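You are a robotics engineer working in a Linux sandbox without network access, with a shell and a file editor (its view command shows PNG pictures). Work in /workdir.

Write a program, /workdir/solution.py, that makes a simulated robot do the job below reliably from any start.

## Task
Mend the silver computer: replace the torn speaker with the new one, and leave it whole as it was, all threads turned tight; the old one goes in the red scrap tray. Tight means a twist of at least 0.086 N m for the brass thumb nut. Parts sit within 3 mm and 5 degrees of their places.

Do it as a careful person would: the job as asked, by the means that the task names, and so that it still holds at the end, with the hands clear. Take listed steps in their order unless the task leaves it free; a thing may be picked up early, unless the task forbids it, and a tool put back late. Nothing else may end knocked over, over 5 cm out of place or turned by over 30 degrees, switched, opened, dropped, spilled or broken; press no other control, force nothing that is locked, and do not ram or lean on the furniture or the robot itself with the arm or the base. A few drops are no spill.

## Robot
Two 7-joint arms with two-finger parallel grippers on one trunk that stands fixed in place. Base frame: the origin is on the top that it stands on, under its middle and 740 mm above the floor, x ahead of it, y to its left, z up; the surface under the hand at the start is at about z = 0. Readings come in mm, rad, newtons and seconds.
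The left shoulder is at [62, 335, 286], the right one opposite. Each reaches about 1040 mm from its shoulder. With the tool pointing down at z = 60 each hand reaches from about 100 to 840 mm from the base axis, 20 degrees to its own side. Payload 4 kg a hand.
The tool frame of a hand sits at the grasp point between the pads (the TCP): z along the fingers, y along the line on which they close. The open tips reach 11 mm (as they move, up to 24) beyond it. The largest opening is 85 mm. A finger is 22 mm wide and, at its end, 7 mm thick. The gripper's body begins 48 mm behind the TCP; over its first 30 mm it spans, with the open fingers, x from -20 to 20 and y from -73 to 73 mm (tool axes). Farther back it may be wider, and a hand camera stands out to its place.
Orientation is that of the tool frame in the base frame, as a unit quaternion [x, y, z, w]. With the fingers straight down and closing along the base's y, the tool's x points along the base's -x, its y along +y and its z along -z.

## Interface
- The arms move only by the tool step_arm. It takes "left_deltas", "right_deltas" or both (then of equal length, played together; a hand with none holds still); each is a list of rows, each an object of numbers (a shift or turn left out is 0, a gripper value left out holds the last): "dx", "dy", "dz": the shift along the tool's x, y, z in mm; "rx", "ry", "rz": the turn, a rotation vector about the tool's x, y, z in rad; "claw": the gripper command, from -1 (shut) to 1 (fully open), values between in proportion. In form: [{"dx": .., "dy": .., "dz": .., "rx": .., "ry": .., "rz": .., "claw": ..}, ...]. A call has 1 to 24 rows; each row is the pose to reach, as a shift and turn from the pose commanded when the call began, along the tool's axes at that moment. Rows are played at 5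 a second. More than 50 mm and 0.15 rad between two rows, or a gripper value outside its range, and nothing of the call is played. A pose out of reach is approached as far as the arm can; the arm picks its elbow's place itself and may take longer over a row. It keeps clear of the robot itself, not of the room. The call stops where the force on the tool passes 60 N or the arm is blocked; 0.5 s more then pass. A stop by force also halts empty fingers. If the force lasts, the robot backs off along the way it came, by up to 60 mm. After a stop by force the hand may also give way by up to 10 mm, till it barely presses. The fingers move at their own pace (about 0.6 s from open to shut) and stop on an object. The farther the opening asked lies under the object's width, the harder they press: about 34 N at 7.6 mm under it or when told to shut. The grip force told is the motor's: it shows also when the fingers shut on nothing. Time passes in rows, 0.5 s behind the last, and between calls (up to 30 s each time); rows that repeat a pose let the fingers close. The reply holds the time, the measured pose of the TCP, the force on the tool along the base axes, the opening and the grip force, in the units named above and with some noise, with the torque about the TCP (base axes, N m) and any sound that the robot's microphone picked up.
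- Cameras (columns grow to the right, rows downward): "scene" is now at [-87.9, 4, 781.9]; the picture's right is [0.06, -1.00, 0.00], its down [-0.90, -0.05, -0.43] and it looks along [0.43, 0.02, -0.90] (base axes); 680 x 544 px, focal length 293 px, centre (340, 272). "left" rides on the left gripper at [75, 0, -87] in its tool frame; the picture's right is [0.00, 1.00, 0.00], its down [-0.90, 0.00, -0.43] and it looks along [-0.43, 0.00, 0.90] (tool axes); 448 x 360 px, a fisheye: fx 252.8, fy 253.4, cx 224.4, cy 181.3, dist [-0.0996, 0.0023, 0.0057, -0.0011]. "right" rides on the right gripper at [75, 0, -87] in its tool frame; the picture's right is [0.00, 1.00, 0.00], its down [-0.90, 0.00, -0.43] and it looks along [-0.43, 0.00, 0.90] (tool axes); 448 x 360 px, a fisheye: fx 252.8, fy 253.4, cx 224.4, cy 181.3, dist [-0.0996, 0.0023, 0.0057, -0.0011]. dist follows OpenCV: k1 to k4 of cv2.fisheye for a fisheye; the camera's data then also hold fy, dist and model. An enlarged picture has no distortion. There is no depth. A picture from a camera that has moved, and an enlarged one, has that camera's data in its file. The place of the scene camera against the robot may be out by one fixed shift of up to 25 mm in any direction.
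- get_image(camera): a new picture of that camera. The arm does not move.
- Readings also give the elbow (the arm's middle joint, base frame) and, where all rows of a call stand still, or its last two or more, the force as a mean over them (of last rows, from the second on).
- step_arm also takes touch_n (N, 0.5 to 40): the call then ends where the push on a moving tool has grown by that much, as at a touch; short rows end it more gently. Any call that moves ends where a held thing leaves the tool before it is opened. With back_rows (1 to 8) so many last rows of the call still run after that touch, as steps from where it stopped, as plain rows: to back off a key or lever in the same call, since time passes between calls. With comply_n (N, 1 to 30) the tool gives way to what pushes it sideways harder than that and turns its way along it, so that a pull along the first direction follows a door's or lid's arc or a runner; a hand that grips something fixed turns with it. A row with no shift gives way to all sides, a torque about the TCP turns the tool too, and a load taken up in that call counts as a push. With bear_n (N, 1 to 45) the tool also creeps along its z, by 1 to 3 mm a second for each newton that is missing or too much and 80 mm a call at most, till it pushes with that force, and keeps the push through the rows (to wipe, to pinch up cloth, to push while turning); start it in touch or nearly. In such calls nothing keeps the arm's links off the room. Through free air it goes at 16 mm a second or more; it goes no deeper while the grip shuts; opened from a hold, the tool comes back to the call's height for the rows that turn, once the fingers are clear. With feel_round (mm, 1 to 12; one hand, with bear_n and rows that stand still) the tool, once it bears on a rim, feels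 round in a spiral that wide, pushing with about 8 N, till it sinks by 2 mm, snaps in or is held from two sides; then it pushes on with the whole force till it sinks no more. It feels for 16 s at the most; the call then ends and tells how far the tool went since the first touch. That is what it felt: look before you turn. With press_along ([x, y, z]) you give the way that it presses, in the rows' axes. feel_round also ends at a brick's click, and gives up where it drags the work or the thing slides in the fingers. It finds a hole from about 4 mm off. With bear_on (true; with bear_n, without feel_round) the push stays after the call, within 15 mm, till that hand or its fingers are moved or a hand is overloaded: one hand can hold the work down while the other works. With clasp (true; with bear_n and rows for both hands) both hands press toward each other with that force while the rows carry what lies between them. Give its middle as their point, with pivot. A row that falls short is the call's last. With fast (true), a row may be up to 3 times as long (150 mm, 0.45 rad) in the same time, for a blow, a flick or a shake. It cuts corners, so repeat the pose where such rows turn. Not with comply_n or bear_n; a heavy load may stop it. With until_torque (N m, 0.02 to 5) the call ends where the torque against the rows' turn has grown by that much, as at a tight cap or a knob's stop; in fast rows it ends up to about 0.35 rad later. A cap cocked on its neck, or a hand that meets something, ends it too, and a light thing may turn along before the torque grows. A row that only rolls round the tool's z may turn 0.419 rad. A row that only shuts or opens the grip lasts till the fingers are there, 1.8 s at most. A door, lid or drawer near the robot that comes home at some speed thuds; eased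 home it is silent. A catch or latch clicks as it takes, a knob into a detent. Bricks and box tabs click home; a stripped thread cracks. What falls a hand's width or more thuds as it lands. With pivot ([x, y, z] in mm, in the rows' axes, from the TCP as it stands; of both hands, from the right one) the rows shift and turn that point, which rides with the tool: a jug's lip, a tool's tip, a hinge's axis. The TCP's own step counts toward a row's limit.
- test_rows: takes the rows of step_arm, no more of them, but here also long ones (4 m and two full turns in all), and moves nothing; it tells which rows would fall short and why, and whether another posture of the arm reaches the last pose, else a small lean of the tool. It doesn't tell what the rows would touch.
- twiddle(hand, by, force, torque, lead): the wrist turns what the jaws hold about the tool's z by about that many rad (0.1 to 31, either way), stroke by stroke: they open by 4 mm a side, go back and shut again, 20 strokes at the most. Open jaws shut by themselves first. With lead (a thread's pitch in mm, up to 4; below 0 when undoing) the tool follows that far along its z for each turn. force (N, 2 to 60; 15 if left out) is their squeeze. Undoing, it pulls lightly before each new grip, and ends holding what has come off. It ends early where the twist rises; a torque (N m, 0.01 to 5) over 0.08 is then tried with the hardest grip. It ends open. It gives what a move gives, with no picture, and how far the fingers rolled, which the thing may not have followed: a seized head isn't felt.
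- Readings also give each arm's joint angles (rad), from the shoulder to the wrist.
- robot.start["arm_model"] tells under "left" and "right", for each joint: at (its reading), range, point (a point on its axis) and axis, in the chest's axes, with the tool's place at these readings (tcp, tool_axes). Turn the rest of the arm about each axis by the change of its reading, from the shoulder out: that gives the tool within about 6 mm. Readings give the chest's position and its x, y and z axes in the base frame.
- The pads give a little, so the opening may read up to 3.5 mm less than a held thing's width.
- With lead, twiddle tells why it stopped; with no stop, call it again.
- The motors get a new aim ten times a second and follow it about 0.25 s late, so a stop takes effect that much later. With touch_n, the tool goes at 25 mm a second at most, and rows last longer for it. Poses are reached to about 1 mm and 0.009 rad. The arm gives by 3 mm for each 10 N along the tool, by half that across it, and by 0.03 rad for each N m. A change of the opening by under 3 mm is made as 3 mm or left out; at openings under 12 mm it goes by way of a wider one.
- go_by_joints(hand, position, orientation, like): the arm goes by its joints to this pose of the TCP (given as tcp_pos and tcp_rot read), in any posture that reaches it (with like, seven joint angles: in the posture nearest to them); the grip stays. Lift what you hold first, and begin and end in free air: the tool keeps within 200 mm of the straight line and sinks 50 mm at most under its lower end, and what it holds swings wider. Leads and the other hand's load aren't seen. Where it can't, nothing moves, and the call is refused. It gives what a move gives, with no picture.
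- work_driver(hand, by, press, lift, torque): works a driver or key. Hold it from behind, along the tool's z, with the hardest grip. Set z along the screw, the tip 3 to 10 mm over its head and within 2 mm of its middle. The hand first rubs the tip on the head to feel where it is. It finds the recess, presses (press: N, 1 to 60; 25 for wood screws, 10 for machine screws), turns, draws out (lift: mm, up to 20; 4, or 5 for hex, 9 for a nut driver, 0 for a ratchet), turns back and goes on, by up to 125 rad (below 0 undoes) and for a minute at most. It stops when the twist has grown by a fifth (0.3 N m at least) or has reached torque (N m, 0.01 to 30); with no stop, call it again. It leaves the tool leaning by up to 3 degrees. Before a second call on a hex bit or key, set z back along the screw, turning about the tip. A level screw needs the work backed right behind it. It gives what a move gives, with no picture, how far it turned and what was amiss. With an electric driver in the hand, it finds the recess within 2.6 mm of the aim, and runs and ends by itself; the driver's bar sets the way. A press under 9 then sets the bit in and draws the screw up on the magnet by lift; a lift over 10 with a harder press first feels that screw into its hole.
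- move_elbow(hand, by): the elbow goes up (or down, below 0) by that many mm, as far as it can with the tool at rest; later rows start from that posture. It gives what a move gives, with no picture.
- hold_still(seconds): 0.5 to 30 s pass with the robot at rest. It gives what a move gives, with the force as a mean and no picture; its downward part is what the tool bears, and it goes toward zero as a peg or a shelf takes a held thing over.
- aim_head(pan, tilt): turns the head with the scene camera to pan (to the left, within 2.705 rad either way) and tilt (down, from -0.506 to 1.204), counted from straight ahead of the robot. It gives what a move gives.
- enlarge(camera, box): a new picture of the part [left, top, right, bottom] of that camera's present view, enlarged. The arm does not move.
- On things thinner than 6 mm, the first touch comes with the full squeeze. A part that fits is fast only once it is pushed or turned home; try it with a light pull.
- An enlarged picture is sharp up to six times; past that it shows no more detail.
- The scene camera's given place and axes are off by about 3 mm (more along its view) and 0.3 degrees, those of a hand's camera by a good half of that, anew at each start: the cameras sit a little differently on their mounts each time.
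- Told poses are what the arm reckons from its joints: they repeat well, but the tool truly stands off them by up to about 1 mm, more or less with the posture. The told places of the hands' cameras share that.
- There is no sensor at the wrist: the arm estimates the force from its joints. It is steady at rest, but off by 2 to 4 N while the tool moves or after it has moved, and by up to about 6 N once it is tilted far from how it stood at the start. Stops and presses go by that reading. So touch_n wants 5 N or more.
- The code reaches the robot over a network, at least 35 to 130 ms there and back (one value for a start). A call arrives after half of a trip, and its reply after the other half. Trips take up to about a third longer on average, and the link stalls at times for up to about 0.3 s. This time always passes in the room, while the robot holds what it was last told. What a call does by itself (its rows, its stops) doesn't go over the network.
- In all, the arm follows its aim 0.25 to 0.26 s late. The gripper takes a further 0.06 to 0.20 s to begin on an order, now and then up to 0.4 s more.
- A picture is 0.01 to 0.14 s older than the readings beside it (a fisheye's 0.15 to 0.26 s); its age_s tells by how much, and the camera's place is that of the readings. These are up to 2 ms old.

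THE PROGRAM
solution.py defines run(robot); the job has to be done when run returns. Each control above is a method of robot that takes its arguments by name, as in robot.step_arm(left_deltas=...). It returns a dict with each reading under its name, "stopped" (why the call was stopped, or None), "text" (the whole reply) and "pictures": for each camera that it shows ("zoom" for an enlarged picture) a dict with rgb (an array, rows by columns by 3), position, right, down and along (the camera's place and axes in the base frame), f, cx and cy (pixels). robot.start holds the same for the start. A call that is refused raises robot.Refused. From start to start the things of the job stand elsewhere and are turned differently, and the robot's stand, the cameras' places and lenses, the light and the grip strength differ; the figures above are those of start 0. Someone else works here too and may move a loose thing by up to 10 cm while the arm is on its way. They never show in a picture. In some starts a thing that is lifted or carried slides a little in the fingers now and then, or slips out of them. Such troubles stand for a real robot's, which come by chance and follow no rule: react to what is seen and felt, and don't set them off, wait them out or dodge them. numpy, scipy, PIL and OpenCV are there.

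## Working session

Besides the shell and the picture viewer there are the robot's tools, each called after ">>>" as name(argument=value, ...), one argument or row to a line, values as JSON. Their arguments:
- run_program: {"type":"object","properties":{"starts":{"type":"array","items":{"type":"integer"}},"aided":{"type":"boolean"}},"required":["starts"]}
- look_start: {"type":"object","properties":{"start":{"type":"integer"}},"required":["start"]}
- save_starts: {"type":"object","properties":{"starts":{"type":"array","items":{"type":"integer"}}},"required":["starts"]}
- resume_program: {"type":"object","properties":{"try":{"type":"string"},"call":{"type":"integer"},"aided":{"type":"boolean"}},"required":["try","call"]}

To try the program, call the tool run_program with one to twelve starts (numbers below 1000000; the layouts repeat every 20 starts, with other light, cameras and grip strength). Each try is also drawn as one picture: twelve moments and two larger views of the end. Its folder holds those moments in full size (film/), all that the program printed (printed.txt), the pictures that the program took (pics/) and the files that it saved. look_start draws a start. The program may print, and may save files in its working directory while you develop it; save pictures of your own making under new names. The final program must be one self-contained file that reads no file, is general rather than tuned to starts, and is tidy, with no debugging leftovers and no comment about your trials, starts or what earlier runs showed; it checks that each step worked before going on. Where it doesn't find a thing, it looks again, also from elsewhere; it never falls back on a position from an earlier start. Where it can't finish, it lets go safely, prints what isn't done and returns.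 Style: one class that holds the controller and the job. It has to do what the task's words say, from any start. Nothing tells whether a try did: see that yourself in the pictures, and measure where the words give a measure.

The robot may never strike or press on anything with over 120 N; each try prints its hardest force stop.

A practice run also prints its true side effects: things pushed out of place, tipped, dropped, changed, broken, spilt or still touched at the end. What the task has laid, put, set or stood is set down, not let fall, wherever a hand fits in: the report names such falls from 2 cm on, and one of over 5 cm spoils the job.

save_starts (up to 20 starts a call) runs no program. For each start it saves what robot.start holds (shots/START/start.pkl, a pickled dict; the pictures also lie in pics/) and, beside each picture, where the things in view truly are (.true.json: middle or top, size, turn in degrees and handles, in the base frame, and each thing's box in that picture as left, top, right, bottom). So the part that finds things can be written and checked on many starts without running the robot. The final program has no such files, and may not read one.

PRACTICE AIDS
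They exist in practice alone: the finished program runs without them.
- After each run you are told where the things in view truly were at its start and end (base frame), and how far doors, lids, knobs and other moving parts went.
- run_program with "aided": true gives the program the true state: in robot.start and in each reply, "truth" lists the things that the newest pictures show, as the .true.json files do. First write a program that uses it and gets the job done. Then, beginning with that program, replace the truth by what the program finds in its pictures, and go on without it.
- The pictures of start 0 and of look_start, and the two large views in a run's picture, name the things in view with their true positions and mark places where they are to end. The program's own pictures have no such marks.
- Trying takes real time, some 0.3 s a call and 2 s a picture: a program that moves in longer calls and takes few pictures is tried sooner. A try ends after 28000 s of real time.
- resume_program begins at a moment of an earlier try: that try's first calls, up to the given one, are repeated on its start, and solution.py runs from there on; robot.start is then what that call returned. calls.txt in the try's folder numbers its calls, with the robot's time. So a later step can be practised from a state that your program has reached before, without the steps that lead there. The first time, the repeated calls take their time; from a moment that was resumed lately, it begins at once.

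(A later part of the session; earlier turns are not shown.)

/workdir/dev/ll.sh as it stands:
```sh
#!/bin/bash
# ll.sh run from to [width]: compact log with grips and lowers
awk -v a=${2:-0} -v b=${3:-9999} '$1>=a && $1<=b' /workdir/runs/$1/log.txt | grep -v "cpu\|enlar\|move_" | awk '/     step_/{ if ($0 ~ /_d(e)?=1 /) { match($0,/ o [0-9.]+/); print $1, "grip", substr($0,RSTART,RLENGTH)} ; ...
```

```bash
cd /workdir; cat src/c_things.py; cat dev/dbg.py
```

```text
# ---------------------------------------------------------------- the things
# The computer's frame lies on the bench under the middle between its two studs, with x toward its
# main board. A part's frame lies under its middle, with the computer's axes when it is in its seat.


def edges(*walls, shade=EITHER):
    return np.vstack([wall(*row, shade) for row in walls])


CASE = np.vstack([
    edges((62, 94, 62, 14, 14.4, 14.4), (62, 10, 62, -76, 17.5, 14.2), (61.9, -83, 61.9, -109, 14.7, 14.7),
          (-53, 87, 50, 86.9, 24, 14.3), (53.5, 91, 53.5, 130, 23.5, 14.9), shade=DARK),
    edges((-61.7, 130, -61.8, -109, 24.3, 8.5), (-48, -121.5, 55, -121.5, 24.9, 8),
          (-15.1, -36.4, -15.1, -67.4, 18.9, 18.4), (45, -67.4, 45, -36.4, 18.9, 13.6)),
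    edges((37, 44.9, 51, 44.9, 25.5, 25.5), (51, 60.9, 37, 60.9, 25.5, 25.5), (52, 46, 52, 60, 25.5, 25.5),
          shade=LIGHT),
    ring(-48, 0, 4, 24.8, 24.8, LIGHT), ring(48, 0, 4, 24.8, 24.8, LIGHT)])
SPEAKER = shifted(np.vstack([
    edges((28.1, 77.6, 20.7, 74.3, 24.7, 17), (20.5, 70.7, 23, 60.7, 24.7, 18.1), (23.3, 57.6, 25.4, 20.6, 24.8, 18.1),
          (21.7, 16.2, -24.2, 20.1, 24.8, 17.2), (-34.5, 9.6, -34.5, -3.4, 25.2, 16.7),
          (-24.3, -18, -9.2, -20, 23.7, 21.1), (-4.8, -24.4, -5, -87.4, 24, 19.8), (-2.3, -106.7, 17.7, -109.5, 24, 22),
          (21.9, -92.4, 22.8, -76.4, 24.1, 21.3), (24.9, -72.3, 34.8, -73.4, 23.9, 21.3),
          (37.6, -70.4, 37.6, -50.4, 24, 20), (34.4, -7.4, 34.5, 5.6, 25.1, 17.5), (33.9, 14.6, 32.4, 40.6, 25.2, 19.5),
          (32, 43.6, 29.9, 74.6, 25.4, 19.1), shade=DARK),
    ring(14.1, -41.3, 15.2, 24.9, 24.9, LIGHT, 3), ring(14.1, -41.3, 11.6, 24.9, 24.9, DARK, 3),
    block(-30.2, 7.9, -2.2, 17, 25.4, 25.4, LIGHT)]), (-1.7, 16, -15))
SLOTS = 9.3 * np.arange(8) - 32.55
GUARD = np.vstack([block(-28.4, -40.85, 28.4, 40.85, 11.5, 9.3, corner=3)]
                  + [wall(-17 * side, y + 3.45 * side, 17 * side, y + 3.45 * side, 11.5, 9.3, pitch=5)
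                     for y in SLOTS for side in (-1, 1)])
SKIRTED = (np.abs(GUARD[:, 0]) > 28) & (np.abs(GUARD[:, 1] - 14) < 17)
UPTURNED_GUARD = np.vstack([upside_down(GUARD[~SKIRTED], 11.5)]
                           + [wall(x * side, 14 - 17 * side, x * side, 14 + 17 * side, 11.5, foot)
                              for side in (-1, 1) for x, foot in ((28.4, 0), (-25.4, 11.5))])
NUT = np.vstack([ring(0, 0, 7.55, 9, 0), ring(0, 0, 7.5, 9, 9), ring(0, 0, -2.3, 9, 9)])
TOPPLED_NUT = np.vstack(
    [wall(7.4 * side, -3.5 * side, 7.4 * side, 3.5 * side, 9.5, 5.5, pitch=0.8) for side in (-1, 1)]
    + [(7.5 * np.sin(angle), 4.5 * side, 7.5 + 7.5 * np.cos(angle), 7.5 - 7.5 * np.cos(angle), 0, side, EITHER)
       for angle in np.linspace(-0.9, 0.9, 13) for side in (-1, 1)])
BRACKET = np.vstack([piece for side in (-1, 1) for piece in (
    wall(24 * side, -6.4 * side, 40 * side, -6.4 * side, 2.4, 1.5),
    wall(40 * side, 6.4 * side, 24 * side, 6.4 * side, 2.4, 1.5),
    wall(20 * side, 6.25 * side, -20 * side, 6.25 * side, 8.2, 1.5),
    ring(48 * side, 0, 6.9, 2.9, 0.1, arc=(-30 - 90 * side, 210 - 90 * side)), ring(48 * side, 0, -2.5, 2.9, 2.9))])
TOPPLED_BRACKET = np.vstack([
    edges((40, 2.5, -40, 2.5, 13.3, 0.5), (-20, -4.2, 20, -4.2, 13.3, 0.5), (-40, 1.6, -25, 1.6, 13.3, 0.5),
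          (25, 1.6, 40, 1.6, 13.3, 0.5)),
    *(wall(x * side, y - half * side, x * side, y + half * side, top, 13.8 - top, pitch=0.8)
      for side in (-1, 1) for x, y, half, top in ((22, -1.8, 2, 13.3), (54.9, 2.5, 1.2, 6.9)))])
TRAY = block(-55, -115, 55, 115, 19.5, 1.5, LIGHT, corner=10, pitch=4)

# Edges that are not looked for, but stand in the way of the fingers.
TRAY_LINING = block(-52, -112, 52, 112, 19.5, 4)
RIM = block(-62, -122, 178, 240, 25, 8)
BOARD_EDGE = block(-67, -401, 267, 459, 8, 0)

# A tint weighs the logarithms of red, green and blue, taken against the picture's white, and adds a constant.
# A thing shows it at its spots.
RED, GREEN, BRASS, PALE = (1, -0.5, -0.5, 0), (-0.5, 1, -0.5, 0), (0, 1, -1, 0), (0.33, 0.33, 0.33, 0.43)

# A slack tells how far a fit may leave the pose it began at, along and about the thing's own axes.
LYING = (4, 4, 0.3, 0.002, 0.002, 0.06)
SHOWN = (3, 3, 3.0, 0.002, 0.002, 0.03)
LEFT = (2, 2, 1.0, 0.02, 0.02, 0.04)
FALLEN = (5, 5, 4.0, 0.1, 0.1, 0.1)

BOARD = 8.0
TRAY_FLOOR = 12.0
PITCH = 0.7
THREAD = 4.4
TIGHT = 0.14


def grid(xs, ys, z):
    return [(x, y, z) for x in xs for y in ys]


def pitched(angle):
    """A lean of the tool about the line of its grip; above zero, its camera goes up."""
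    return rigid((0, 0, 0), (0, np.radians(angle), 0))


def make_hold(x, y, tips, yaw, width, opening=None, pitch=0):
    """A way to take a part: the fingertips' place and the tool's turn in its frame, and its width there."""
    pose = frame(x, y, tips, yaw) @ DOWN @ pitched(pitch) @ frame(z=-tip(width))
    return SimpleNamespace(pose=pose, width=width, opening=opening or width + 11)


def crowding(hold, tool, obstacles):
    """How many of these points the fingers would meet as they go down to a pose and shut."""
    x, y, z = carry(inv(tool), obstacles).T
    depth = tip(hold.width) - z
    between = (np.abs(y) > hold.width / 2 - 1) & (np.abs(y) < hold.opening / 2 + 8 + 0.3 * depth)
    return np.sum(between & (np.abs(x) < 12) & (depth > 0.5))


def way_out(part, obstacles):
    """The shortest free, straight shift that brings a part to where there is room to take it, if there is one."""
    def overlap(pose):
        points = carry(inv(pose), obstacles)
        inside = np.abs(points[:, :2]) < np.abs(part.shape[:, :2]).max(axis=0) - 1.5
        return np.sum(inside.all(axis=1) & (points[:, 2] > 2))

    ways = [frame(yaw=yaw)[:2, 0] for yaw in np.arange(0, 360, 22.5)]
    for length in range(3, 120, 3):
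        ways = [way for way in ways if overlap(frame(*length * way) @ part.pose) <= overlap(part.pose)]
        for way in ways:
            if not all(crowding(hold, frame(*length * way) @ part.pose @ hold.pose, obstacles) for hold in part.holds):
                return (length + 6) * way


def make_stance(body, spin, tint=None, spots=None, holds=(), face=()):
    """How a thing looks and may be taken when it lies on one of its sides.

    Spin is half the turn after which it looks the same. The first hold is the one for its next step:
    into its seat, or over onto its next side. The edges of its face show only from above.
    """
    return dict(body=body, shape=np.vstack([body, *face]), spin=spin, tint=tint, spots=spots,
                holds=[make_hold(*hold) for hold in holds])


def make_thing(name, least=0.55, two_faced=False, **stances):
    """Least is how well a picture of it must match; one that is two-faced has the same edges upside down.

    Its anchor is where it was last known to be for sure.
    """
    thing = SimpleNamespace(name=name, least=least, two_faced=two_faced, stances=stances, slack=LYING,
                            pose=None, lost=True, anchor=None, missed=[])
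    set_stance(thing, 'upright')
    return thing


def misses_at(thing, pose):
    """How often the fingers have reached in vain for a thing that seemed to lie about there."""
    return sum(stance == thing.stance and apart(pose, place) < 20 for stance, place in thing.missed)


def doubt(thing, pose):
    """What speaks against a lost thing lying at a pose."""
    if not thing.lost or thing.anchor is None:
        return 0
    return 0.001 * apart(pose, thing.anchor) + 0.04 * misses_at(thing, pose)


def set_stance(thing, stance):
    vars(thing).update(thing.stances[stance], stance=stance)


def make_part(name, seat, park, proud, **looks):
    """Seat and park, where it waits, are in the computer's frame.

    Proud is how far above its seat the part may come to rest before it is pushed or turned home.
    """
    part = make_thing(name, **looks)
    vars(part).update(seat=frame(*seat), park=frame(*park), proud=proud, seated=True, hold=None, held=None,
                      fallen=False, tried=False)
    return part


def make_speaker(name, tint, park):
    holds = [(14.1, -43, 6.5, -90.5, 43, 53), (14.1, -43, 4, -90.5, 43), (-1.7, 17, 4, -90, 69),
             (26, 58, 4, -85, 10), (6.5, -78, 6, -90, 27)]
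    return make_part(name, (1.7, -16, 15), park, 1.5,
                     upright=make_stance(SPEAKER, 180, tint, grid((-28, -18, -8), (26, 31), 10.4), holds))


def make_bracket():
    holds = [(x, 0, tips, -180, 12.8, 24) for x, tips in ((0, 2.3), (-14, 2.3), (14, 2.3), (-34, 0.5), (34, 0.5))]
    return make_part(
        'bracket', (0, 0, 25.3), (335, -405), 1.5,
        upright=make_stance(BRACKET, 90, PALE, grid((-16, -8, 0, 8, 16), (-3, 3), 8.2), holds),
        upturned=make_stance(upside_down(BRACKET, 8.2), 90, PALE, grid((-32, -16, 0, 16, 32), (-3, 3), 6.7),
                             [(8, 0, 3.6, -180, 12.8, 24, -17)] + holds[:3]),
        toppled=make_stance(TOPPLED_BRACKET, 180, None, grid((0,), (0,), 13.3), [(0, -0.8, 6, -180, 6.7)] * 2))


def make_nut(name, x, park):
    holds = [(0, 0, 1.7, -90, 14.5, 24)] + [(0, 0, 3, yaw, 14.5, 20) for yaw in (-180, -90, -135, -45)]
    side_holds = [(0, 4, 2, -90, 14.5, 24), (0, 0, 6, -180, 9, 16), (0, 0, 3.5, -90, 14.5, 20)]
    spots = grid((-3.5, 3.5), (-3.5, 3.5), 9)
    return make_part(name, (x, 0, 28), park, 5.9, two_faced=True, upright=make_stance(NUT, 0, BRASS, spots, holds),
                     upturned=make_stance(NUT, 0, BRASS, spots, [(0, -2, 3.9, -90, 14.5, 24, -17)] + holds),
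                     toppled=make_stance(TOPPLED_NUT, 90, BRASS, grid((-3, 3), (-2, 2), 14.4), side_holds))


def make_guard():
    holds = [(0, y, tips, -90, 56.8, opening)
             for y, tips, opening in ((20.2, 6.3, 69), (0, 7, 66), (-25, 7, 66), (28, 8, 64))]
    upturned_holds = [(0, 14, 3.9, -90, 56.8, 69, -17), (0, 14, 2, -90, 56.8, 66)]
    return make_part(
        'guard', (15, -68.7, 17), (325, -480), 2.8,
        upright=make_stance(GUARD, 90, GREEN, grid((-25, 25), (-28, 0, 28), 11.5), holds),
        upturned=make_stance(UPTURNED_GUARD, 180, GREEN, grid((-23, 23), (-28, 0, 28), 2.2), upturned_holds))


def make_link():
    def lying(x, y, top, holds):
        spots = grid(np.linspace(-0.8, 0.8, 5) * x, (-0.63 * y, 0.63 * y), top)
        return make_stance(block(-x, -y, x, y, top, 0, pitch=1.5), 90, PALE, spots, holds,
                           [block(-x, -y, x, y, top, top, LIGHT, pitch=1.5)])

    holds = [(0, 0, 2, -90, 31.6, 42), (0, 0, 2.5, -180, 15.8), (9, 0, 2.5, -180, 15.8, 22),
             (-9, 0, 2.5, -180, 15.8, 22), (0, 0, 3, -90, 31.6, 37)]
    return make_part('link', (36, 52.85, 25.7), (255, -432), 2.6, least=0.62, two_faced=True,
                     upright=lying(15.8, 7.9, 8.2, holds),
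                     upturned=lying(15.8, 7.9, 8.2, [(0, 0, 3.9, -90, 31.6, 42, -17)] + holds),
                     toppled=lying(15.8, 4.1, 15.8, [(0, 4, 7, -90, 31.6, 42), (0, 0, 8, -180, 8.2, 16)]),
                     upended=lying(7.9, 4.1, 31.6, [(0, 4, 7, -90, 15.8), (0, 0, 10, -180, 8.2),
                                                    (0, 0, 18, -90, 15.8)]))


# ======== development only
import pickle, time, traceback, random
def fmt(p): return 'None' if p is None else f'({p[0,3]:.1f},{p[1,3]:.1f},{p[2,3]:.1f} y{yaw_of(p):.1f} t{tilt_of(p):.1f})'
NAMES={'torn speaker':'torn speaker','new speaker':'new speaker','bracket':'speaker bracket','near thumb nut':'brass thumb nut','far thumb nut':'brass thumb nut','guard':'green speaker guard','link':'white speaker link','computer':'silver computer','scrap tray':'red scrap tray'}
DROP=0
class Debug(SpeakerRepair):
    def __init__(s, robot):
        s.f=open('log.txt','w'); s.n=0; s.t0=time.time(); s.views=[]; s.truth=[]; s.drops={}; s.rng=random.Random(int(sum(robot.start['pictures']['right']['rgb'][100:110].ravel().tolist())))
        super().__init__(robot)
    def log(s,*a): print(f"{s.n:4d} {s.readings['time_s']:6.1f}",*a,file=s.f,flush=True)
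    def call(s,control,**kw):
        s.n+=1
        if s.n>2500 or time.time()-s.t0>LIMIT: raise SystemError('budget used up')
        r=super().call(control,**kw)
        if control=='get_image': s.truth=r.get('truth') or []
        e=[l[:230] for l in r['text'].split('\n') if not l.startswith(('left_','right_','left joints','right joints','chest','head','time','truth'))]
        if control!='get_image':
            o={k:(len(v) if k.endswith('deltas') else v) for k,v in kw.items()}
            s.log('   ',control[:5],' '.join(f'{k[:7]}={v}' for k,v in o.items()),fmt(s.tool),'F',s.readings[s.hand+'_contact_force'],'o',s.opening,s.arm(),'|'.join(e).replace('the force on the tool changed by as much as was asked; the commanded pose','TOUCH'))
        return r
    def arm(s):
        S=np.append(SHOULDERS[s.hand],286); W=carry(s.tool,[0,0,-310]); E=np.array(s.readings[s.hand+'_elbow'])
        a=unit(W-S); up=unit(np.array([0,0,1])-a*a[2]); e=E-S
        return f"sw{np.degrees(np.arctan2(e@np.cross(a,up),e@up)):.0f} ey{E[1]:.0f} J"+','.join(f'{np.degrees(j):.0f}' for j in s.readings[s.hand+'_joint angles'])
    def true(s,thing,pose):
        c=[t for t in s.truth if t['name']==NAMES.get(thing.name) and 'centre' in t]
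        if not c or pose is None: return ''
        t=min(c,key=lambda t:np.hypot(*(np.array(t['centre'][:2])-pose[:2,3])))
        q=frame(*t['centre'][:2],t['foot_top_z'][0],t['yaw']+90)
        if thing is s.computer: q=q@frame(-58,-59,-8)
        h=t['size'][2]/2*(thing is not s.computer)
        d=carry(pose,[0,0,h])-q[:3,3]; d[2]=pose[2,3]-q[2,3] if t['tilt']<2 else carry(pose,[0,0,h])[2]-t['centre'][2]
        return f"TRUE {fmt(q)} tilt {t['tilt']} ERR {d[0]:.1f} {d[1]:.1f} {d[2]:.1f} {wrap(yaw_of(pose)-yaw_of(q),2*thing.spin or 1e-3):.1f}"
    def look(s):
        s.vn=len(s.views); s.views.append(None); view=super().look()
        pickle.dump(dict(picture=view.picture,camera=view.camera,tool=view.tool,opening=s.opening,truth=s.truth),open(f'v{s.vn:03d}.pkl','wb'))
        return view
    def keep(s,kind,thing,before,fit,**more):
        with open('fits.pkl','ab') as f: pickle.dump(dict(n=s.vn,kind=kind,name=thing.name,stance=thing.stance,before=before,fit=fit and vars(fit),seated=[p.name for p in s.parts if p.seated],load=s.load and (s.load.name,s.load.held),poses={t.name:t.pose for t in [s.computer,s.tray,*s.parts]},**more),f)
        p=fit.pose if fit else before
        s.log(f'v{s.vn} {kind} {thing.name}'+(' '+thing.stance.upper())*(thing.stance!='upright'), (f'{fmt(fit.pose)} seen {fit.seen:.2f} match {fit.match:.2f}' if fit else 'NOT FOUND'), s.true(thing,p))
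    def spot(s,thing,view,*a):
        b=thing.pose; fit=None
        try: fit=super().spot(thing,view,*a); return fit
        finally: s.keep('spot',thing,b,fit)
    def sight(s,thing,views):
        b=thing.pose; t=time.process_time(); fit=super().sight(thing,views); s.keep('sight',thing,b,fit); s.log(f'      cpu {time.process_time()-t:.1f}'); return fit
    def measure_load(s,view):
        b=view.tool@s.load.held; fit=super().measure_load(view); s.keep('load',s.load,b,fit)
        d=s.load.held@s.load.hold.pose; s.log('      in hand',np.round(d[:3,3],1),np.round(np.degrees(turn_of(d)),1)); return fit
    def lower(s,goal,*a,**k):
        g=super().lower(goal,*a,**k); s.log(f'  lower gap {g:.1f} off {np.round(s.tool[:2,3]-goal[:2,3],1)}'); return g
    def choose_hold(s,part,misses,o):
        h=super().choose_hold(part,misses,o); s.log('  hold',s.hand,fmt(h.pose),h.width,'misses',misses,'crowd',crowding(h,part.pose@h.pose,o)); return h
    def drag(s,part,shift,o):
        s.log('  DRAG',shift.round()); super().drag(part,shift,o)
    def face_of_link(s):
        f=super().face_of_link(); cv2.imwrite(f'face{s.vn:03d}.png',np.clip(f[...,::-1]*220,0,255).astype(np.uint8))
        if s.label is not None: s.log('  label',[round(float(cv2.matchTemplate(f[::w,::w].mean(axis=2),s.label,cv2.TM_CCOEFF_NORMED).max()),2) for w in (1,-1)],'brass',round(float(np.mean((lambda y:y>np.median(y)+0.15)(np.log(f+0.12)@BRASS[:3]))),2))
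        return f
    def follow(s,poses,opening=None,**o):
        if DROP and s.load and not o and opening is None and len(poses)>3 and apart(poses[0],poses[-1])>60 and s.drops.get(s.load.name,0)<DROP and s.rng.random()<(0.7 if s.load.name in ('bracket','torn speaker','new speaker') else 0.08):
            s.drops[s.load.name]=s.drops.get(s.load.name,0)+1
            k=s.rng.randrange(0,min(len(poses)-3,18)); piece=poses[:k+2]
            rows=[dict(zip(('dx','dy','dz','rx','ry','rz'),map(float,[*q[:3,3],*turn_of(q)]))) for q in inv(s.aim)@np.array(piece)]
            for r in rows[k:]: r['claw']=(s.load.hold.width+8)/42.5-1
            s.log('DROP',s.load.name,fmt(poses[k]))
            part=s.load; s.load=None; s.play(rows,piece[-1]); s.load=part; s.let_go(); part.fallen,part.tried=True,False
            raise RuntimeError(f'the {part.name} was dropped on purpose')
        return super().follow(poses,opening,**o)
    def attempt(s,step,*a):
        s.log('=====',step.__name__,*[x.name for x in a],f'real {time.time()-s.t0:.0f}')
        if STOP and (step.__name__,*[x.name for x in a])==STOP: raise SystemExit
        def wrapped(*b):
            try: step(*b)
            except Exception as e: s.log('!!!!!',repr(e)[:200]); raise
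        return super().attempt(wrapped,*a)
def run(robot):
    d=Debug(robot)
    try:
        if STOP=='exp': exp(d)
        else: d.run()
    except SystemExit: pass
    print('calls',d.n,'real',round(time.time()-d.t0))
```

```bash
cd /workdir; dev/ll.sh 036_start152 20 400 170 | head -190
```

```text
22 v6 sight scrap tray (386.9,-140.8,7.7 y0.1 t0.0) 0.97 0.97 T(386.0,-141.0) tilt 0 ERR 0.9 0.2 -0.3 0.1
22 v6 sight new speaker (152.7,-143.4,8.0 y151.9 t0.0) 1.00 0.76 T(151.0,-143.0) tilt 0 ERR 1.7 -0.4 -0.0 -0.1
22 ===== away new speaker real 40
22   hold right (14.1,-43.0,26.1 y89.5 t0.0) 43 misses 0 crowd 0
24 v7 spot new speaker NOT FOUND T(212.0,-110.0) tilt 0 ERR -59.3 -33.4 -0.0 -0.1
24 !!!!! ('the new speaker is not where it was')
28 v9 sight new speaker (213.5,-109.9,7.7 y151.1 t0.0) 1.00 0.92 T(212.0,-110.0) tilt 0 ERR 1.5 0.1 -0.3 -0.9
28 v9 sight scrap tray NOT FOUND T(386.0,-141.0) tilt 0 ERR 0.9 0.2 -0.3 0.1
32 v11 sight scrap tray (387.0,-141.3,7.6 y0.0 t0.0) 1.00 1.00 T(386.0,-141.0) tilt 0 ERR 1.0 -0.3 -0.4 0.0
32   hold right (14.1,-43.0,26.1 y89.5 t0.0) 43 misses 0 crowd 0
34 v12 spot new speaker (213.2,-109.4,7.9 y151.1 t0.0) 0.83 0.85 T(212.0,-110.0) tilt 0 ERR 1.2 0.6 -0.1 -0.9
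36   lower gap -0.0 off [-0.   0.5]
37 grip  o 42.8
41 v13 load new speaker (387.0,-141.7,46.8 y179.5 t0.8) 0.38 0.83 T(387.0,-142.0) tilt 1 ERR 0.1 0.4 0.8 -0.5
41       in hand [-0.4  0.6 -0. ] [ 0.3 -0.6  0.3]
41 v13 spot scrap tray (386.9,-141.4,7.4 y0.1 t0.0) 0.43 1.00 T(386.0,-141.0) tilt 0 ERR 0.9 -0.4 -0.6 0.1
43   lower gap 0.8 off [ 0.1 -0.1]
44 grip  o 53.6
46 v14 spot new speaker (386.2,-141.7,11.4 y-178.7 t0.0) 0.80 0.64 T(386.0,-141.0) tilt 0 ERR 0.2 -0.7 -0.6 -0.7
46 ===== take_off guard real 86
48 v15 spot computer (201.9,130.2,-0.1 y0.0 t0.1) 0.87 0.77 T(201.0,130.0) tilt 0 ERR 0.9 0.2 -0.1 0.0
50   lower gap -0.0 off [0.4 0.3]
51 grip  o 56.8
55 v16 load guard (528.9,-348.3,46.2 y-0.0 t0.4) 0.70 0.88 T(528.0,-348.0) tilt 1 ERR 0.9 -0.3 0.2 -0.0
55       in hand [-0.1  0.1  0.4] [-0.1  0.3  0.2]
57   lower gap 0.1 off [-0.2  0. ]
58 grip  o 69.2
60 v17 spot guard (527.4,-348.5,0.1 y0.2 t0.0) 1.00 0.88 T(527.0,-348.0) tilt 0 ERR 0.4 -0.5 0.1 0.2
60 ===== flip guard real 108
60   hold right (-0.0,19.7,24.7 y-90.0 t17.0) 56.8 misses 0 crowd 0
62 v18 spot guard (527.4,-349.3,0.2 y0.2 t0.0) 1.00 0.83 T(527.0,-348.0) tilt 0 ERR 0.4 -1.3 0.2 0.2
64   lower gap -0.2 off [0.7 0.5]
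65 grip  o 56.8
73   lower gap 0.8 off [ 0.2 -0.6]
75 grip  o 69.2
76 ===== fit guard real 141
83 v20 sight guard UPTURNED (273.8,-114.8,7.8 y20.1 t0.0) 1.00 0.86 T(273.0,-115.0) tilt 180 ERR 0.8 0.2 -0.2 0.1
83   hold right (-0.0,19.7,22.6 y-90.0 t17.0) 56.8 misses 0 crowd 0
85 v21 spot guard UPTURNED (273.5,-113.9,7.6 y20.0 t0.0) 1.00 0.91 T(273.0,-115.0) tilt 180 ERR 0.5 1.1 -0.4 -0.0
87   lower gap 0.1 off [ 0.1 -0.7]
88 grip  o 56.8
96   lower gap 4.6 off [0.1 0.3]
98 grip  o 68.8
100 !!!!! ('the right hand did not get where it was to go')
106 v23 sight guard (276.7,-123.6,8.0 y20.4 t0.0) 1.00 0.89 T(276.0,-124.0) tilt 0 ERR 0.7 0.4 0.0 0.4
106   hold right (0.0,20.2,25.8 y-90.0 t0.0) 56.8 misses 0 crowd 0
108 v24 spot guard (276.5,-123.5,8.1 y20.4 t0.0) 1.00 0.89 T(276.0,-124.0) tilt 0 ERR 0.5 0.5 0.1 0.4
110   lower gap -0.1 off [ 0.3 -0.2]
111 grip  o 56.8
115 v25 load guard (216.8,61.5,47.2 y-0.0 t0.4) 0.68 0.80 T(216.0,61.0) tilt 0 ERR 0.8 0.4 0.2 -0.0
115       in hand [-0.   0.  -0.4] [ 0.1  0.3 -0. ]
115 v25 spot computer (201.6,130.4,-0.3 y0.0 t0.1) 0.67 0.85 T(201.0,130.0) tilt 0 ERR 0.6 0.4 -0.3 0.0
117   lower gap 1.3 off [0.6 0.3]
118 grip  o 69.2
120 v26 spot guard (216.9,61.3,18.3 y0.1 t0.6) 1.00 0.83 T(216.0,61.0) tilt 0 ERR 0.9 0.3 0.3 0.1
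120 v26 spot computer (201.6,130.4,-0.3 y-0.0 t0.1) 0.85 0.72 T(201.0,130.0) tilt 0 ERR 0.6 0.4 -0.3 -0.0
123   lower gap 1.5 off [0.6 0.6]
126 grip  o 69.2
127 v27 spot guard (216.5,61.7,17.7 y0.4 t0.4) 1.00 0.97 T(216.0,61.0) tilt 0 ERR 0.5 0.7 0.7 0.4
127 v27 spot computer (201.7,130.4,-0.3 y0.0 t0.1) 0.79 0.73 T(201.0,130.0) tilt 0 ERR 0.7 0.4 -0.3 0.0
127 ===== take_off guard real 372
129 v28 spot computer (201.6,130.3,-0.3 y-0.0 t0.1) 0.87 0.78 T(201.0,130.0) tilt 0 ERR 0.6 0.3 -0.3 -0.0
131   lower gap -0.5 off [ 0.2 -0.4]
132 grip  o 56.8
139 v29 load guard (529.3,-347.7,46.4 y0.2 t0.2) 0.71 0.89 T(529.0,-348.0) tilt 0 ERR 0.3 0.3 0.4 0.2
139       in hand [0.4 0.  0.9] [-0.   0.1  0.1]
141   lower gap 0.3 off [-0.1  0.4]
142 grip  o 69.2
144 v30 spot guard (527.7,-348.7,0.1 y0.5 t0.0) 1.00 0.93 T(527.0,-348.0) tilt 0 ERR 0.7 -0.7 0.1 0.5
144 ===== flip guard real 412
144   hold right (-0.0,19.7,24.7 y-90.0 t17.0) 56.8 misses 0 crowd 0
146 v31 spot guard (527.8,-350.1,0.1 y0.5 t0.0) 1.00 0.76 T(527.0,-348.0) tilt 0 ERR 0.8 -2.1 0.1 0.5
148   lower gap -0.3 off [-0.1  0.1]
149 grip  o 57.2
157   lower gap -0.3 off [0.2 0. ]
159 grip  o 69.2
160 ===== fit guard real 462
167 v33 sight guard UPTURNED (274.3,-115.4,7.8 y20.0 t0.0) 1.00 0.86 T(274.0,-116.0) tilt 180 ERR 0.3 0.6 -0.2 -0.0
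167   hold right (-0.0,19.7,22.6 y-90.0 t17.0) 56.8 misses 0 crowd 0
169 v34 spot guard UPTURNED (274.3,-115.0,7.7 y19.7 t0.1) 1.00 0.94 T(274.0,-116.0) tilt 180 ERR 0.3 1.0 -0.3 -0.3
171   lower gap 0.1 off [-0.1  0.2]
172 grip  o 57.2
176 v35 load guard UPTURNED (527.8,-349.2,50.3 y0.3 t0.2) 0.87 0.83 T(527.0,-349.0) tilt 180 ERR 0.8 -0.2 -0.7 0.3
176       in hand [0.  0.  0.3] [ 0.  -0.1 -0. ]
178   lower gap -0.2 off [-0. -0.]
179 grip  o 68.8
181 v36 spot guard UPTURNED (527.8,-348.9,-0.0 y-0.3 t0.1) 1.00 0.91 T(527.0,-349.0) tilt 180 ERR 0.8 0.1 -0.0 -0.3
181   hold right (0.0,14.0,21.5 y90.0 t0.0) 56.8 misses 0 crowd 0
183 v37 spot guard UPTURNED (529.3,-349.0,-0.1 y179.4 t0.1) 1.00 0.76 T(527.0,-349.0) tilt 180 ERR 2.3 0.0 -0.1 179.4
185   lower gap -0.1 off [-0.  -0.2]
186 grip  o 0.0
187 grip  o 66.4
187 !!!!! ('the fingers did not close on the guard')
192 v39 sight guard UPTURNED (523.0,-348.3,0.0 y-0.3 t0.0) 1.00 0.81 T(523.0,-348.0) tilt 180 ERR 0.0 -0.3 0.0 0.7
192 v39 sight scrap tray (383.7,-142.3,3.2 y0.3 t0.0) 0.65 0.98 T(384.0,-140.0) tilt 0 ERR -0.3 -2.3 -4.8 -0.7
192   hold right (0.0,14.0,21.5 y-90.0 t0.0) 56.8 misses 1 crowd 0
194 v40 spot guard UPTURNED (523.1,-348.6,-0.0 y-0.8 t0.0) 1.00 0.85 T(523.0,-348.0) tilt 180 ERR 0.1 -0.6 -0.0 0.2
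196   lower gap -1.0 off [0.1 0.1]
197 grip  o 56.8
201 v41 load guard UPTURNED (527.2,-349.0,51.8 y0.2 t0.7) 0.73 0.93 T(527.0,-349.0) tilt 180 ERR 0.2 -0.1 -1.2 0.2
201       in hand [ 0.1  0.  -0.7] [-0.   0.6 -0.2]
203   lower gap 0.1 off [0.2 0.5]
204 grip  o 66.0
206 v42 spot guard UPTURNED (528.4,-348.8,-0.0 y0.2 t0.0) 1.00 0.83 T(528.0,-348.0) tilt 180 ERR 0.4 -0.8 -0.0 0.2
206   hold right (-0.0,19.7,22.6 y-90.0 t17.0) 56.8 misses 0 crowd 0
208 v43 spot guard UPTURNED (528.2,-348.4,0.0 y0.1 t0.0) 1.00 0.94 T(528.0,-348.0) tilt 180 ERR 0.2 -0.4 0.0 0.1
210   lower gap -0.3 off [0.4 0.4]
211 grip  o 56.8
219   lower gap 3.7 off [0.1 0.5]
221 grip  o 68.8
229 v45 sight guard (277.0,-123.2,8.0 y20.1 t0.0) 1.00 0.91 T(276.0,-123.0) tilt 0 ERR 1.0 -0.2 -0.0 0.1
229   hold right (0.0,20.2,25.8 y-90.0 t0.0) 56.8 misses 0 crowd 0
231 v46 spot guard (276.9,-122.7,8.0 y20.2 t0.0) 1.00 0.89 T(276.0,-123.0) tilt 0 ERR 0.9 0.3 0.0 0.2
233   lower gap 0.5 off [0.4 1. ]
234 grip  o 57.2
238 v47 load guard (216.6,61.8,46.5 y-0.0 t0.5) 0.69 0.88 T(216.0,61.0) tilt 0 ERR 0.5 0.7 -0.5 -0.0
238       in hand [-0.9  0.   0.5] [-0.1  0.4  0.2]
238 v47 spot computer (201.9,130.6,-0.5 y-0.0 t0.1) 0.67 0.85 T(201.0,130.0) tilt 0 ERR 0.9 0.6 -0.5 -0.0
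240   lower gap 1.5 off [0.1 0. ]
241 grip  o 69.2
243 v48 spot guard (217.0,62.2,18.5 y0.4 t0.7) 1.00 0.89 T(216.0,62.0) tilt 0 ERR 1.0 0.1 0.5 0.4
243 v48 spot computer (201.9,130.8,-0.3 y0.0 t0.1) 0.85 0.70 T(201.0,130.0) tilt 0 ERR 0.9 0.8 -0.3 0.0
246   lower gap 1.6 off [ 0.2 -0.3]
250 grip  o 69.2
251 v49 spot guard (216.9,61.7,17.6 y0.5 t0.6) 1.00 0.86 T(216.0,61.0) tilt 0 ERR 0.9 0.7 0.6 0.5
251 v49 spot computer (202.1,130.4,-0.3 y0.0 t0.1) 0.79 0.75 T(201.0,130.0) tilt 0 ERR 1.1 0.4 -0.3 0.0
251 ===== clear_hands real 829
```

```bash
cd /workdir; awk '$1>=88 && $1<=104' runs/036_start152/log.txt | cut -c1-330; echo; awk '$1>=169 && $1<=192' runs/036_start152/log.txt | cut -c1-300
```

```text
  88  199.7     step_ right_d=1 (266.9,-96.1,30.5 y-70.3 t17.2) F [0.0, 2.7, 0.4] o 56.8 sw5 ey-119 J57,38,-6,122,29,36,22 
  89  201.5     step_ right_d=6 touch_n=25 (266.8,-95.9,38.8 y-70.3 t17.2) F [-0.2, 0.7, -2.1] o 56.8 sw5 ey-126 J56,36,-6,122,28,37,23 
  90  203.5     step_ right_d=7 touch_n=15 (266.4,-95.1,73.0 y-70.3 t17.2) F [0.8, 1.2, -1.0] o 56.8 sw6 ey-154 J55,32,-9,120,25,43,26 
  91  205.1     step_ right_d=5 (266.6,-95.2,72.7 y-70.0 t0.2) F [-1.3, 0.6, -0.9] o 56.8 sw9 ey-229 J34,27,-18,129,18,26,43 
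  92  210.0     step_ right_d=22 (286.8,-152.2,118.6 y131.6 t0.3) F [-0.9, 1.3, 0.7] o 56.8 sw-8 ey-228 J59,16,26,132,-13,34,-71 
  93  211.6     step_ right_d=5 (290.3,-159.3,125.3 y110.4 t0.2) F [0.1, 1.5, 0.8] o 56.8 sw-9 ey-228 J63,16,32,131,-14,36,-89 
  94  214.6     step_ right_d=12 (290.1,-159.1,125.0 y110.1 t72.0) F [0.7, 0.6, 0.3] o 56.8 sw-41 ey51 J103,67,47,103,9,75,-133 
  95  217.2     step_ right_d=10 touch_n=8 (290.2,-159.6,77.2 y110.0 t71.9) F [-0.8, 0.5, 1.2] o 56.8 sw-42 ey66 J102,72,44,101,6,73,-135 
  96  219.4     step_ right_d=20 touch_n=6 (289.9,-159.2,69.9 y110.0 t72.0) F [0.4, -0.4, 2.1] o 56.8 sw-42 ey68 J101,74,43,101,5,72,-135 stopped in row 8 (right hand): TOUCH now lies on the row's line, as far along as the tool got
  96  219.4   lower gap 4.6 off [0.1 0.3]
  97  223.2     step_ right_d=16 touch_n=30 (271.5,-108.9,49.6 y110.1 t73.1) F [-6.8, 12.6, 23.8] o 56.8 sw-41 ey74 J102,78,42,90,3,82,-136 
  98  225.0     step_ right_d=1 (271.4,-108.8,49.5 y110.3 t73.1) F [0.3, -0.9, 1.9] o 68.8 sw-41 ey74 J102,78,42,90,3,82,-136 
  99  226.6     step_ right_d=5 touch_n=15 (274.1,-117.4,64.7 y110.3 t71.9) F [-0.2, -0.9, -1.2] o 68.8 sw-41 ey69 J102,75,43,93,4,80,-136 
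 100  229.6     step_ right_d=12 (274.2,-117.3,64.6 y110.2 t1.1) F [-0.9, 1.0, -0.1] o 68.8 sw-8 ey-175 J58,26,19,133,-23,24,-89 
 100  229.6 !!!!! RuntimeError('the right hand did not get where it was to go')
 101  230.6     step_ right_d=2 touch_n=15 (274.5,-117.4,72.9 y110.1 t1.1) F [-0.3, 2.0, -1.5] o 68.8 sw-8 ey-181 J59,25,20,132,-22,26,-90 
 102  235.5     step_ right_d=22 (247.7,-103.5,169.9 y-90.0 t0.3) F [0.3, 1.3, -0.1] o 84.8 sw4 ey-290 J36,11,-16,125,4,46,35 
 103  236.5     step_ right_d=2 (247.4,-104.7,169.9 y-90.2 t0.2) F [0.3, 1.6, 0.4] o 84.8 sw4 ey-291 J36,10,-16,125,4,46,35 

 169  411.6 v34 spot guard UPTURNED (274.3,-115.0,7.7 y19.7 t0.1) seen 1.00 match 0.94 TRUE (274.0,-116.0,8.0 y20.0 t0.0) tilt 180 ERR 0.3 1.0 -0.3 -0.3
 170  413.7     step_ right_d=7 touch_n=8 (267.2,-96.5,42.3 y-70.1 t17.0) F [-1.8, 0.9, 0.9] o 69.2 sw4 ey-128 J56,36,-6,122,27,37,25 
 171  415.9     step_ right_d=8 touch_n=6 (267.5,-96.3,30.4 y-70.1 t17.0) F [0.5, 1.2, 1.1] o 69.2 sw4 ey-118 J57,37,-5,122,28,35,24 
 171  415.9   lower gap 0.1 off [-0.1  0.2]
 172  417.6     step_ right_d=1 (267.5,-96.3,30.6 y-70.1 t17.0) F [0.4, 1.3, 1.4] o 57.2 sw4 ey-118 J57,37,-5,122,28,35,24 
 173  419.4     step_ right_d=6 touch_n=25 (267.1,-96.0,38.3 y-70.1 t17.0) F [-0.2, 2.1, -0.2] o 57.2 sw4 ey-125 J57,36,-6,122,27,37,25 
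 174  421.4     step_ right_d=7 touch_n=15 (267.4,-95.9,73.3 y-70.1 t16.9) F [-0.1, -0.7, -1.9] o 57.2 sw5 ey-154 J55,31,-8,121,25,43,28 
 175  424.8     step_ right_d=14 (527.6,-329.4,73.2 y-89.6 t16.9) F [-1.9, 1.3, -0.7] o 57.2 sw2 ey-288 J10,40,-1,99,25,46,61 
 176  424.8 v35 load guard UPTURNED (527.8,-349.2,50.3 y0.3 t0.2) seen 0.87 match 0.83 TRUE (527.0,-349.0,51.0 y-0.0 t0.0) tilt 180 ERR 0.8 -0.2 -0.7 0.3
 176  424.8       in hand [0.  0.  0.3] [ 0.  -0.1 -0. ]
 177  427.1     step_ right_d=8 touch_n=8 (527.8,-328.8,35.0 y-90.1 t17.0) F [-0.4, 1.0, -0.8] o 57.2 sw0 ey-276 J12,44,1,100,25,41,59 
 178  430.1     step_ right_d=13 touch_n=6 (527.8,-329.1,22.7 y-90.1 t17.0) F [0.2, 1.7, 1.1] o 57.2 sw0 ey-274 J12,46,1,100,25,40,59 stopped in row 13 (right hand): TOUCH now lies on the row's line, as far along as the tool got
 178  430.1   lower gap -0.2 off [-0. -0.]
 179  431.1     step_ right_d=1 (527.8,-329.1,22.6 y-90.1 t17.0) F [0.5, 1.7, 0.3] o 68.8 sw0 ey-274 J12,46,1,100,25,40,59 
 180  433.9     step_ right_d=11 touch_n=15 (527.7,-329.2,72.9 y-90.2 t16.9) F [0.1, 1.6, -2.2] o 68.8 sw1 ey-285 J11,40,-0,99,24,46,61 
 181  433.9 v36 spot guard UPTURNED (527.8,-348.9,-0.0 y-0.3 t0.1) seen 1.00 match 0.91 TRUE (527.0,-349.0,0.0 y-0.0 t0.0) tilt 180 ERR 0.8 0.1 -0.0 -0.3
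 181  433.9   hold right (0.0,14.0,21.5 y90.0 t0.0) 56.8 misses 0 crowd 0
 182  435.6     step_ right_d=5 (528.0,-362.9,72.4 y-90.5 t0.0) F [-0.5, 0.2, 0.8] o 66.0 sw9 ey-393 J-13,39,-13,100,12,43,83 
 183  435.6 v37 spot guard UPTURNED (529.3,-349.0,-0.1 y179.4 t0.1) seen 1.00 match 0.76 TRUE (527.0,-349.0,0.0 y-0.0 t0.0) tilt 180 ERR 2.3 0.0 -0.1 179.4
 184  437.9     step_ right_d=8 touch_n=8 (529.2,-363.0,33.4 y-90.4 t0.2) F [0.1, -0.5, 1.2] o 66.0 sw9 ey-394 J-12,43,-12,101,13,37,82 
 185  440.1     step_ right_d=8 touch_n=6 (529.1,-363.2,21.3 y-90.5 t0.2) F [0.7, 0.4, 1.1] o 66.0 sw9 ey-395 J-12,45,-11,101,14,36,82 
 185  440.1   lower gap -0.1 off [-0.  -0.2]
 186  441.6     step_ right_d=1 (530.6,-363.0,25.7 y-90.4 t0.1) F [-0.4, 0.6, 7.6] o 0.0 sw9 ey-395 J-12,44,-12,101,14,36,82 
 187  443.6     step_ right_d=1 (530.6,-362.9,25.5 y-90.4 t0.0) F [-0.7, 0.2, 1.3] o 66.4 sw9 ey-395 J-12,44,-12,101,14,36,82 
 187  443.6 !!!!! RuntimeError('the fingers did not close on the guard')
 188  446.2     step_ right_d=10 touch_n=15 (529.7,-363.1,69.4 y-90.4 t0.0) F [-0.2, 1.6, -2.0] o 66.4 sw9 ey-395 J-13,40,-13,100,12,42,83 
 189  448.2     step_ right_d=7 (491.8,-274.5,167.5 y-90.4 t0.1) F [1.1, 0.6, 0.4] o 85.2 sw9 ey-350 J-4,27,-17,100,9,54,74 
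 191  450.1     step_ right_d=6 (563.1,-344.2,169.5 y-90.0 t0.1) F [-0.8, 0.0, 1.6] o 85.2 sw10 ey-382 J-11,35,-15,86,10,61,84 
 192  450.1 v39 sight guard UPTURNED (523.0,-348.3,0.0 y-0.3 t0.0) seen 1.00 match 0.81 TRUE (523.0,-348.0,0.0 y-1.0 t0.0) tilt 180 ERR 0.0 -0.3 0.0 0.7
 192  450.1       cpu 35.3
 192  450.1 v39 sight scrap tray (383.7,-142.3,3.2 y0.3 t0.0) seen 0.65 match 0.98 TRUE (384.0,-140.0,8.0 y1.0 t0.0) tilt 0 ERR -0.3 -2.3 -4.8 -0.7
 192  450.1       cpu 0.7
 192  450.1   hold right (0.0,14.0,21.5 y-90.0 t0.0) 56.8 misses 1 crowd 0
```

```bash
cd /workdir; for s in 154 145 148; do echo "#### $s"; grep -n -B3 '!!!!!' runs/036_start$s/log.txt | cut -c1-330; done
```

```text
#### 154
34-  27   52.8     step_ right_d=1 (268.1,-175.6,42.1 y-43.8 t0.1) F [-0.8, -0.9, -0.6] o 53.3 sw-13 ey-156 J58,29,29,142,-49,18,151 
35-  28   54.0     step_ right_d=1 (268.2,-175.6,42.0 y-43.8 t0.1) F [-0.9, -0.9, -0.6] o 35.3 sw-13 ey-156 J58,29,29,141,-49,18,151 
36-  29   55.0     step_ right_d=1 (268.2,-175.6,42.0 y-43.8 t0.1) F [-0.9, -0.9, -0.6] o 53.3 sw-13 ey-156 J58,29,29,141,-49,18,151 
37:  29   55.0 !!!!! RuntimeError('the fingers did not close on the new speaker')
--
131- 104  234.6     step_ right_d=1 (319.6,-108.5,49.4 y109.9 t73.3) F [0.6, 0.7, -1.4] o 68.9 sw-56 ey82 J102,84,55,87,-5,81,-123 
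132- 105  236.2     step_ right_d=5 touch_n=15 (322.5,-117.1,64.2 y110.0 t72.0) F [0.3, 2.1, -2.8] o 68.9 sw-56 ey79 J103,82,56,90,-4,78,-122 
133- 106  239.2     step_ right_d=12 (322.7,-116.8,64.8 y110.1 t1.1) F [0.5, -1.7, -2.0] o 68.9 sw-16 ey-142 J62,30,32,127,-34,31,-73 
134: 106  239.2 !!!!! RuntimeError('the right hand did not get where it was to go')
--
239- 189  453.6     step_ right_d=22 (578.2,-354.9,73.1 y112.7 t17.1) F [-0.6, -2.2, -0.9] o 68.9 sw-22 ey-309 J5,51,30,80,-39,70,-31 the right forearm leant on something, up to 25 N
240- 190  454.5     step_ right_d=5 (577.9,-355.5,72.5 y110.8 t16.9) F [-0.2, -0.8, -0.7] o 68.9 sw-22 ey-308 J5,51,30,81,-39,70,-32 the right forearm leant on something, up to 41 N|stops so far: 1|stopped in row 2 (right hand): the arm was blocked (forearm on something outside); the commanded pose is now the measured one
241- 191  456.1     move_ hand=right by=300 (578.2,-354.6,72.7 y110.9 t17.0) F [0.3, 0.2, -1.8] o 68.9 sw-6 ey-369 J-6,48,10,80,-24,63,-43 right hand out of reach, approached as far as the arm can: row 1|stops so far: 1
242: 191  456.1 !!!!! RuntimeError('the right hand was stopped on its way')
--
285- 225  550.1     step_ right_d=1 (319.4,-108.5,49.0 y110.0 t73.0) F [0.8, 0.9, -0.9] o 68.9 sw-36 ey79 J94,76,37,87,10,81,-139 stops so far: 1
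286- 226  551.7     step_ right_d=5 touch_n=15 (322.3,-116.5,64.9 y109.9 t71.9) F [-0.1, 0.0, -3.1] o 68.9 sw-36 ey74 J94,73,38,90,11,79,-138 stops so far: 1
287- 227  554.7     step_ right_d=12 (323.0,-116.6,64.8 y110.1 t1.1) F [0.3, -0.6, -1.5] o 68.9 sw-5 ey-187 J47,28,12,126,-15,27,-93 stops so far: 1
288: 227  554.7 !!!!! RuntimeError('the right hand did not get where it was to go')
#### 145
164- 144  320.2     step_ right_d=9 (251.9,80.7,73.2 y-179.5 t0.4) F [-3.2, 1.2, 0.8] o 12.8 sw-45 ey-6 J103,51,63,105,-54,59,-17 
165- 145  321.5     step_ right_d=20 (326.1,-8.9,73.5 y-179.9 t0.3) F [-3.2, 1.5, -1.1] o 0.0 sw-42 ey-17 J89,47,62,112,-53,55,-0 stopped in row 5 (right hand): the held thing left the tool; the commanded pose is now the measured one
166- 146  322.7     step_ right_d=1 (326.1,-8.9,73.8 y-179.9 t0.3) F [-2.7, 2.7, -1.3] o 24.0 sw-42 ey-17 J89,47,62,112,-52,55,-1 
167: 146  322.7 !!!!! RuntimeError('the bracket slipped out of the fingers')
--
224- 193  468.1   hold right (-34.0,0.0,25.0 y-180.0 t0.0) 12.8 misses 0 crowd 0
225- 194  502.4     step_ right_d=18 (220.6,-33.4,73.0 y178.7 t25.0) F [-2.5, 0.2, -1.5] o 24.0 sw-23 ey-36 J94,44,36,105,-12,60,-54 
226- 195  502.4 v27 spot bracket NOT FOUND TRUE (330.0,-177.0,8.0 y-87.0 t0.0) tilt 95 ERR -74.6 134.6 11.1 85.8
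227: 195  502.4 !!!!! RuntimeError('the bracket is not where it was')
--
243- 208  567.5     step_ right_d=22 (332.8,-181.0,81.1 y106.5 t0.3) F [-1.8, -0.8, 0.5] o 17.2 sw-57 ey0 J81,52,85,131,-62,63,-32 
244- 209  568.9     step_ right_d=4 (331.0,-176.6,73.0 y92.3 t0.2) F [-2.3, 0.1, -1.2] o 17.2 sw-60 ey13 J82,55,86,132,-65,64,-45 
245- 210  568.9 v30 spot bracket TOPPLED NOT FOUND TRUE (330.0,-177.0,8.0 y-87.0 t0.0) tilt 95 ERR 1.1 0.4 -2.4 -1.1
246: 210  568.9 !!!!! RuntimeError('the bracket is not where it was')
--
257- 219  605.9       cpu 24.8
258- 219  605.9   hold right (0.0,0.0,26.8 y-180.0 t0.0) 12.8 misses 0 crowd 0
259- 220  632.3     step_ right_d=7 (339.9,-206.2,112.2 y-90.1 t18.3) F [-2.3, -0.3, -0.5] o 24.4 sw-15 ey-209 J75,17,51,145,-37,9,99 right hand out of reach, approached as far as the arm can: row 4 (row 4: joint 4 at its end (1 is at the shoulder); short by 25.0 mm and 0.105 rad)
260: 220  632.3 !!!!! RuntimeError('the right hand did not get where it was to go')
--
274- 232  694.6       cpu 30.9
275- 232  694.6   hold right (-14.0,0.0,26.8 y-180.0 t0.0) 12.8 misses 1 crowd 0
276- 233  731.4     step_ right_d=8 (332.4,-192.9,73.5 y-85.7 t16.8) F [-2.1, -0.6, 0.0] o 23.5 sw18 ey-322 J4,27,-38,145,96,25,-36 
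277: 234  731.4 !!!!! SystemError('budget used up')
#### 148
231- 200  500.3     step_ right_d=7 touch_n=8 (325.5,-99.0,38.8 y111.6 t29.7) F [3.6, -1.6, 0.2] o 24.0 sw-25 ey-68 J53,52,33,98,-32,72,-73 
232- 201  502.0     step_ right_d=9 touch_n=6 (326.6,-99.1,37.6 y111.6 t29.7) F [1.3, -0.5, 1.8] o 24.0 sw-25 ey-66 J53,52,34,98,-33,72,-73 stopped in row 5 (right hand): TOUCH now lies on the row's line, as far along as the tool got
233- 201  502.0   lower gap 11.5 off [0.9 0.5]
234: 201  502.0 !!!!! RuntimeError('the fingers met something on the way to the bracket')
--
328- 279  735.1     step_ right_d=2 touch_n=10 (252.5,130.0,65.5 y180.0 t0.7) F [2.3, -1.6, -0.3] o 12.8 sw-12 ey-52 J78,43,18,94,-18,46,-52 
329- 280  737.9     step_ right_d=11 touch_n=8 (252.4,130.6,53.0 y179.9 t0.5) F [0.3, -2.6, 5.8] o 12.8 sw-12 ey-45 J78,44,18,95,-18,45,-52 
330- 280  737.9   lower gap -0.0 off [0.1 0.8]
331: 281  737.9 !!!!! SystemError('budget used up')
```

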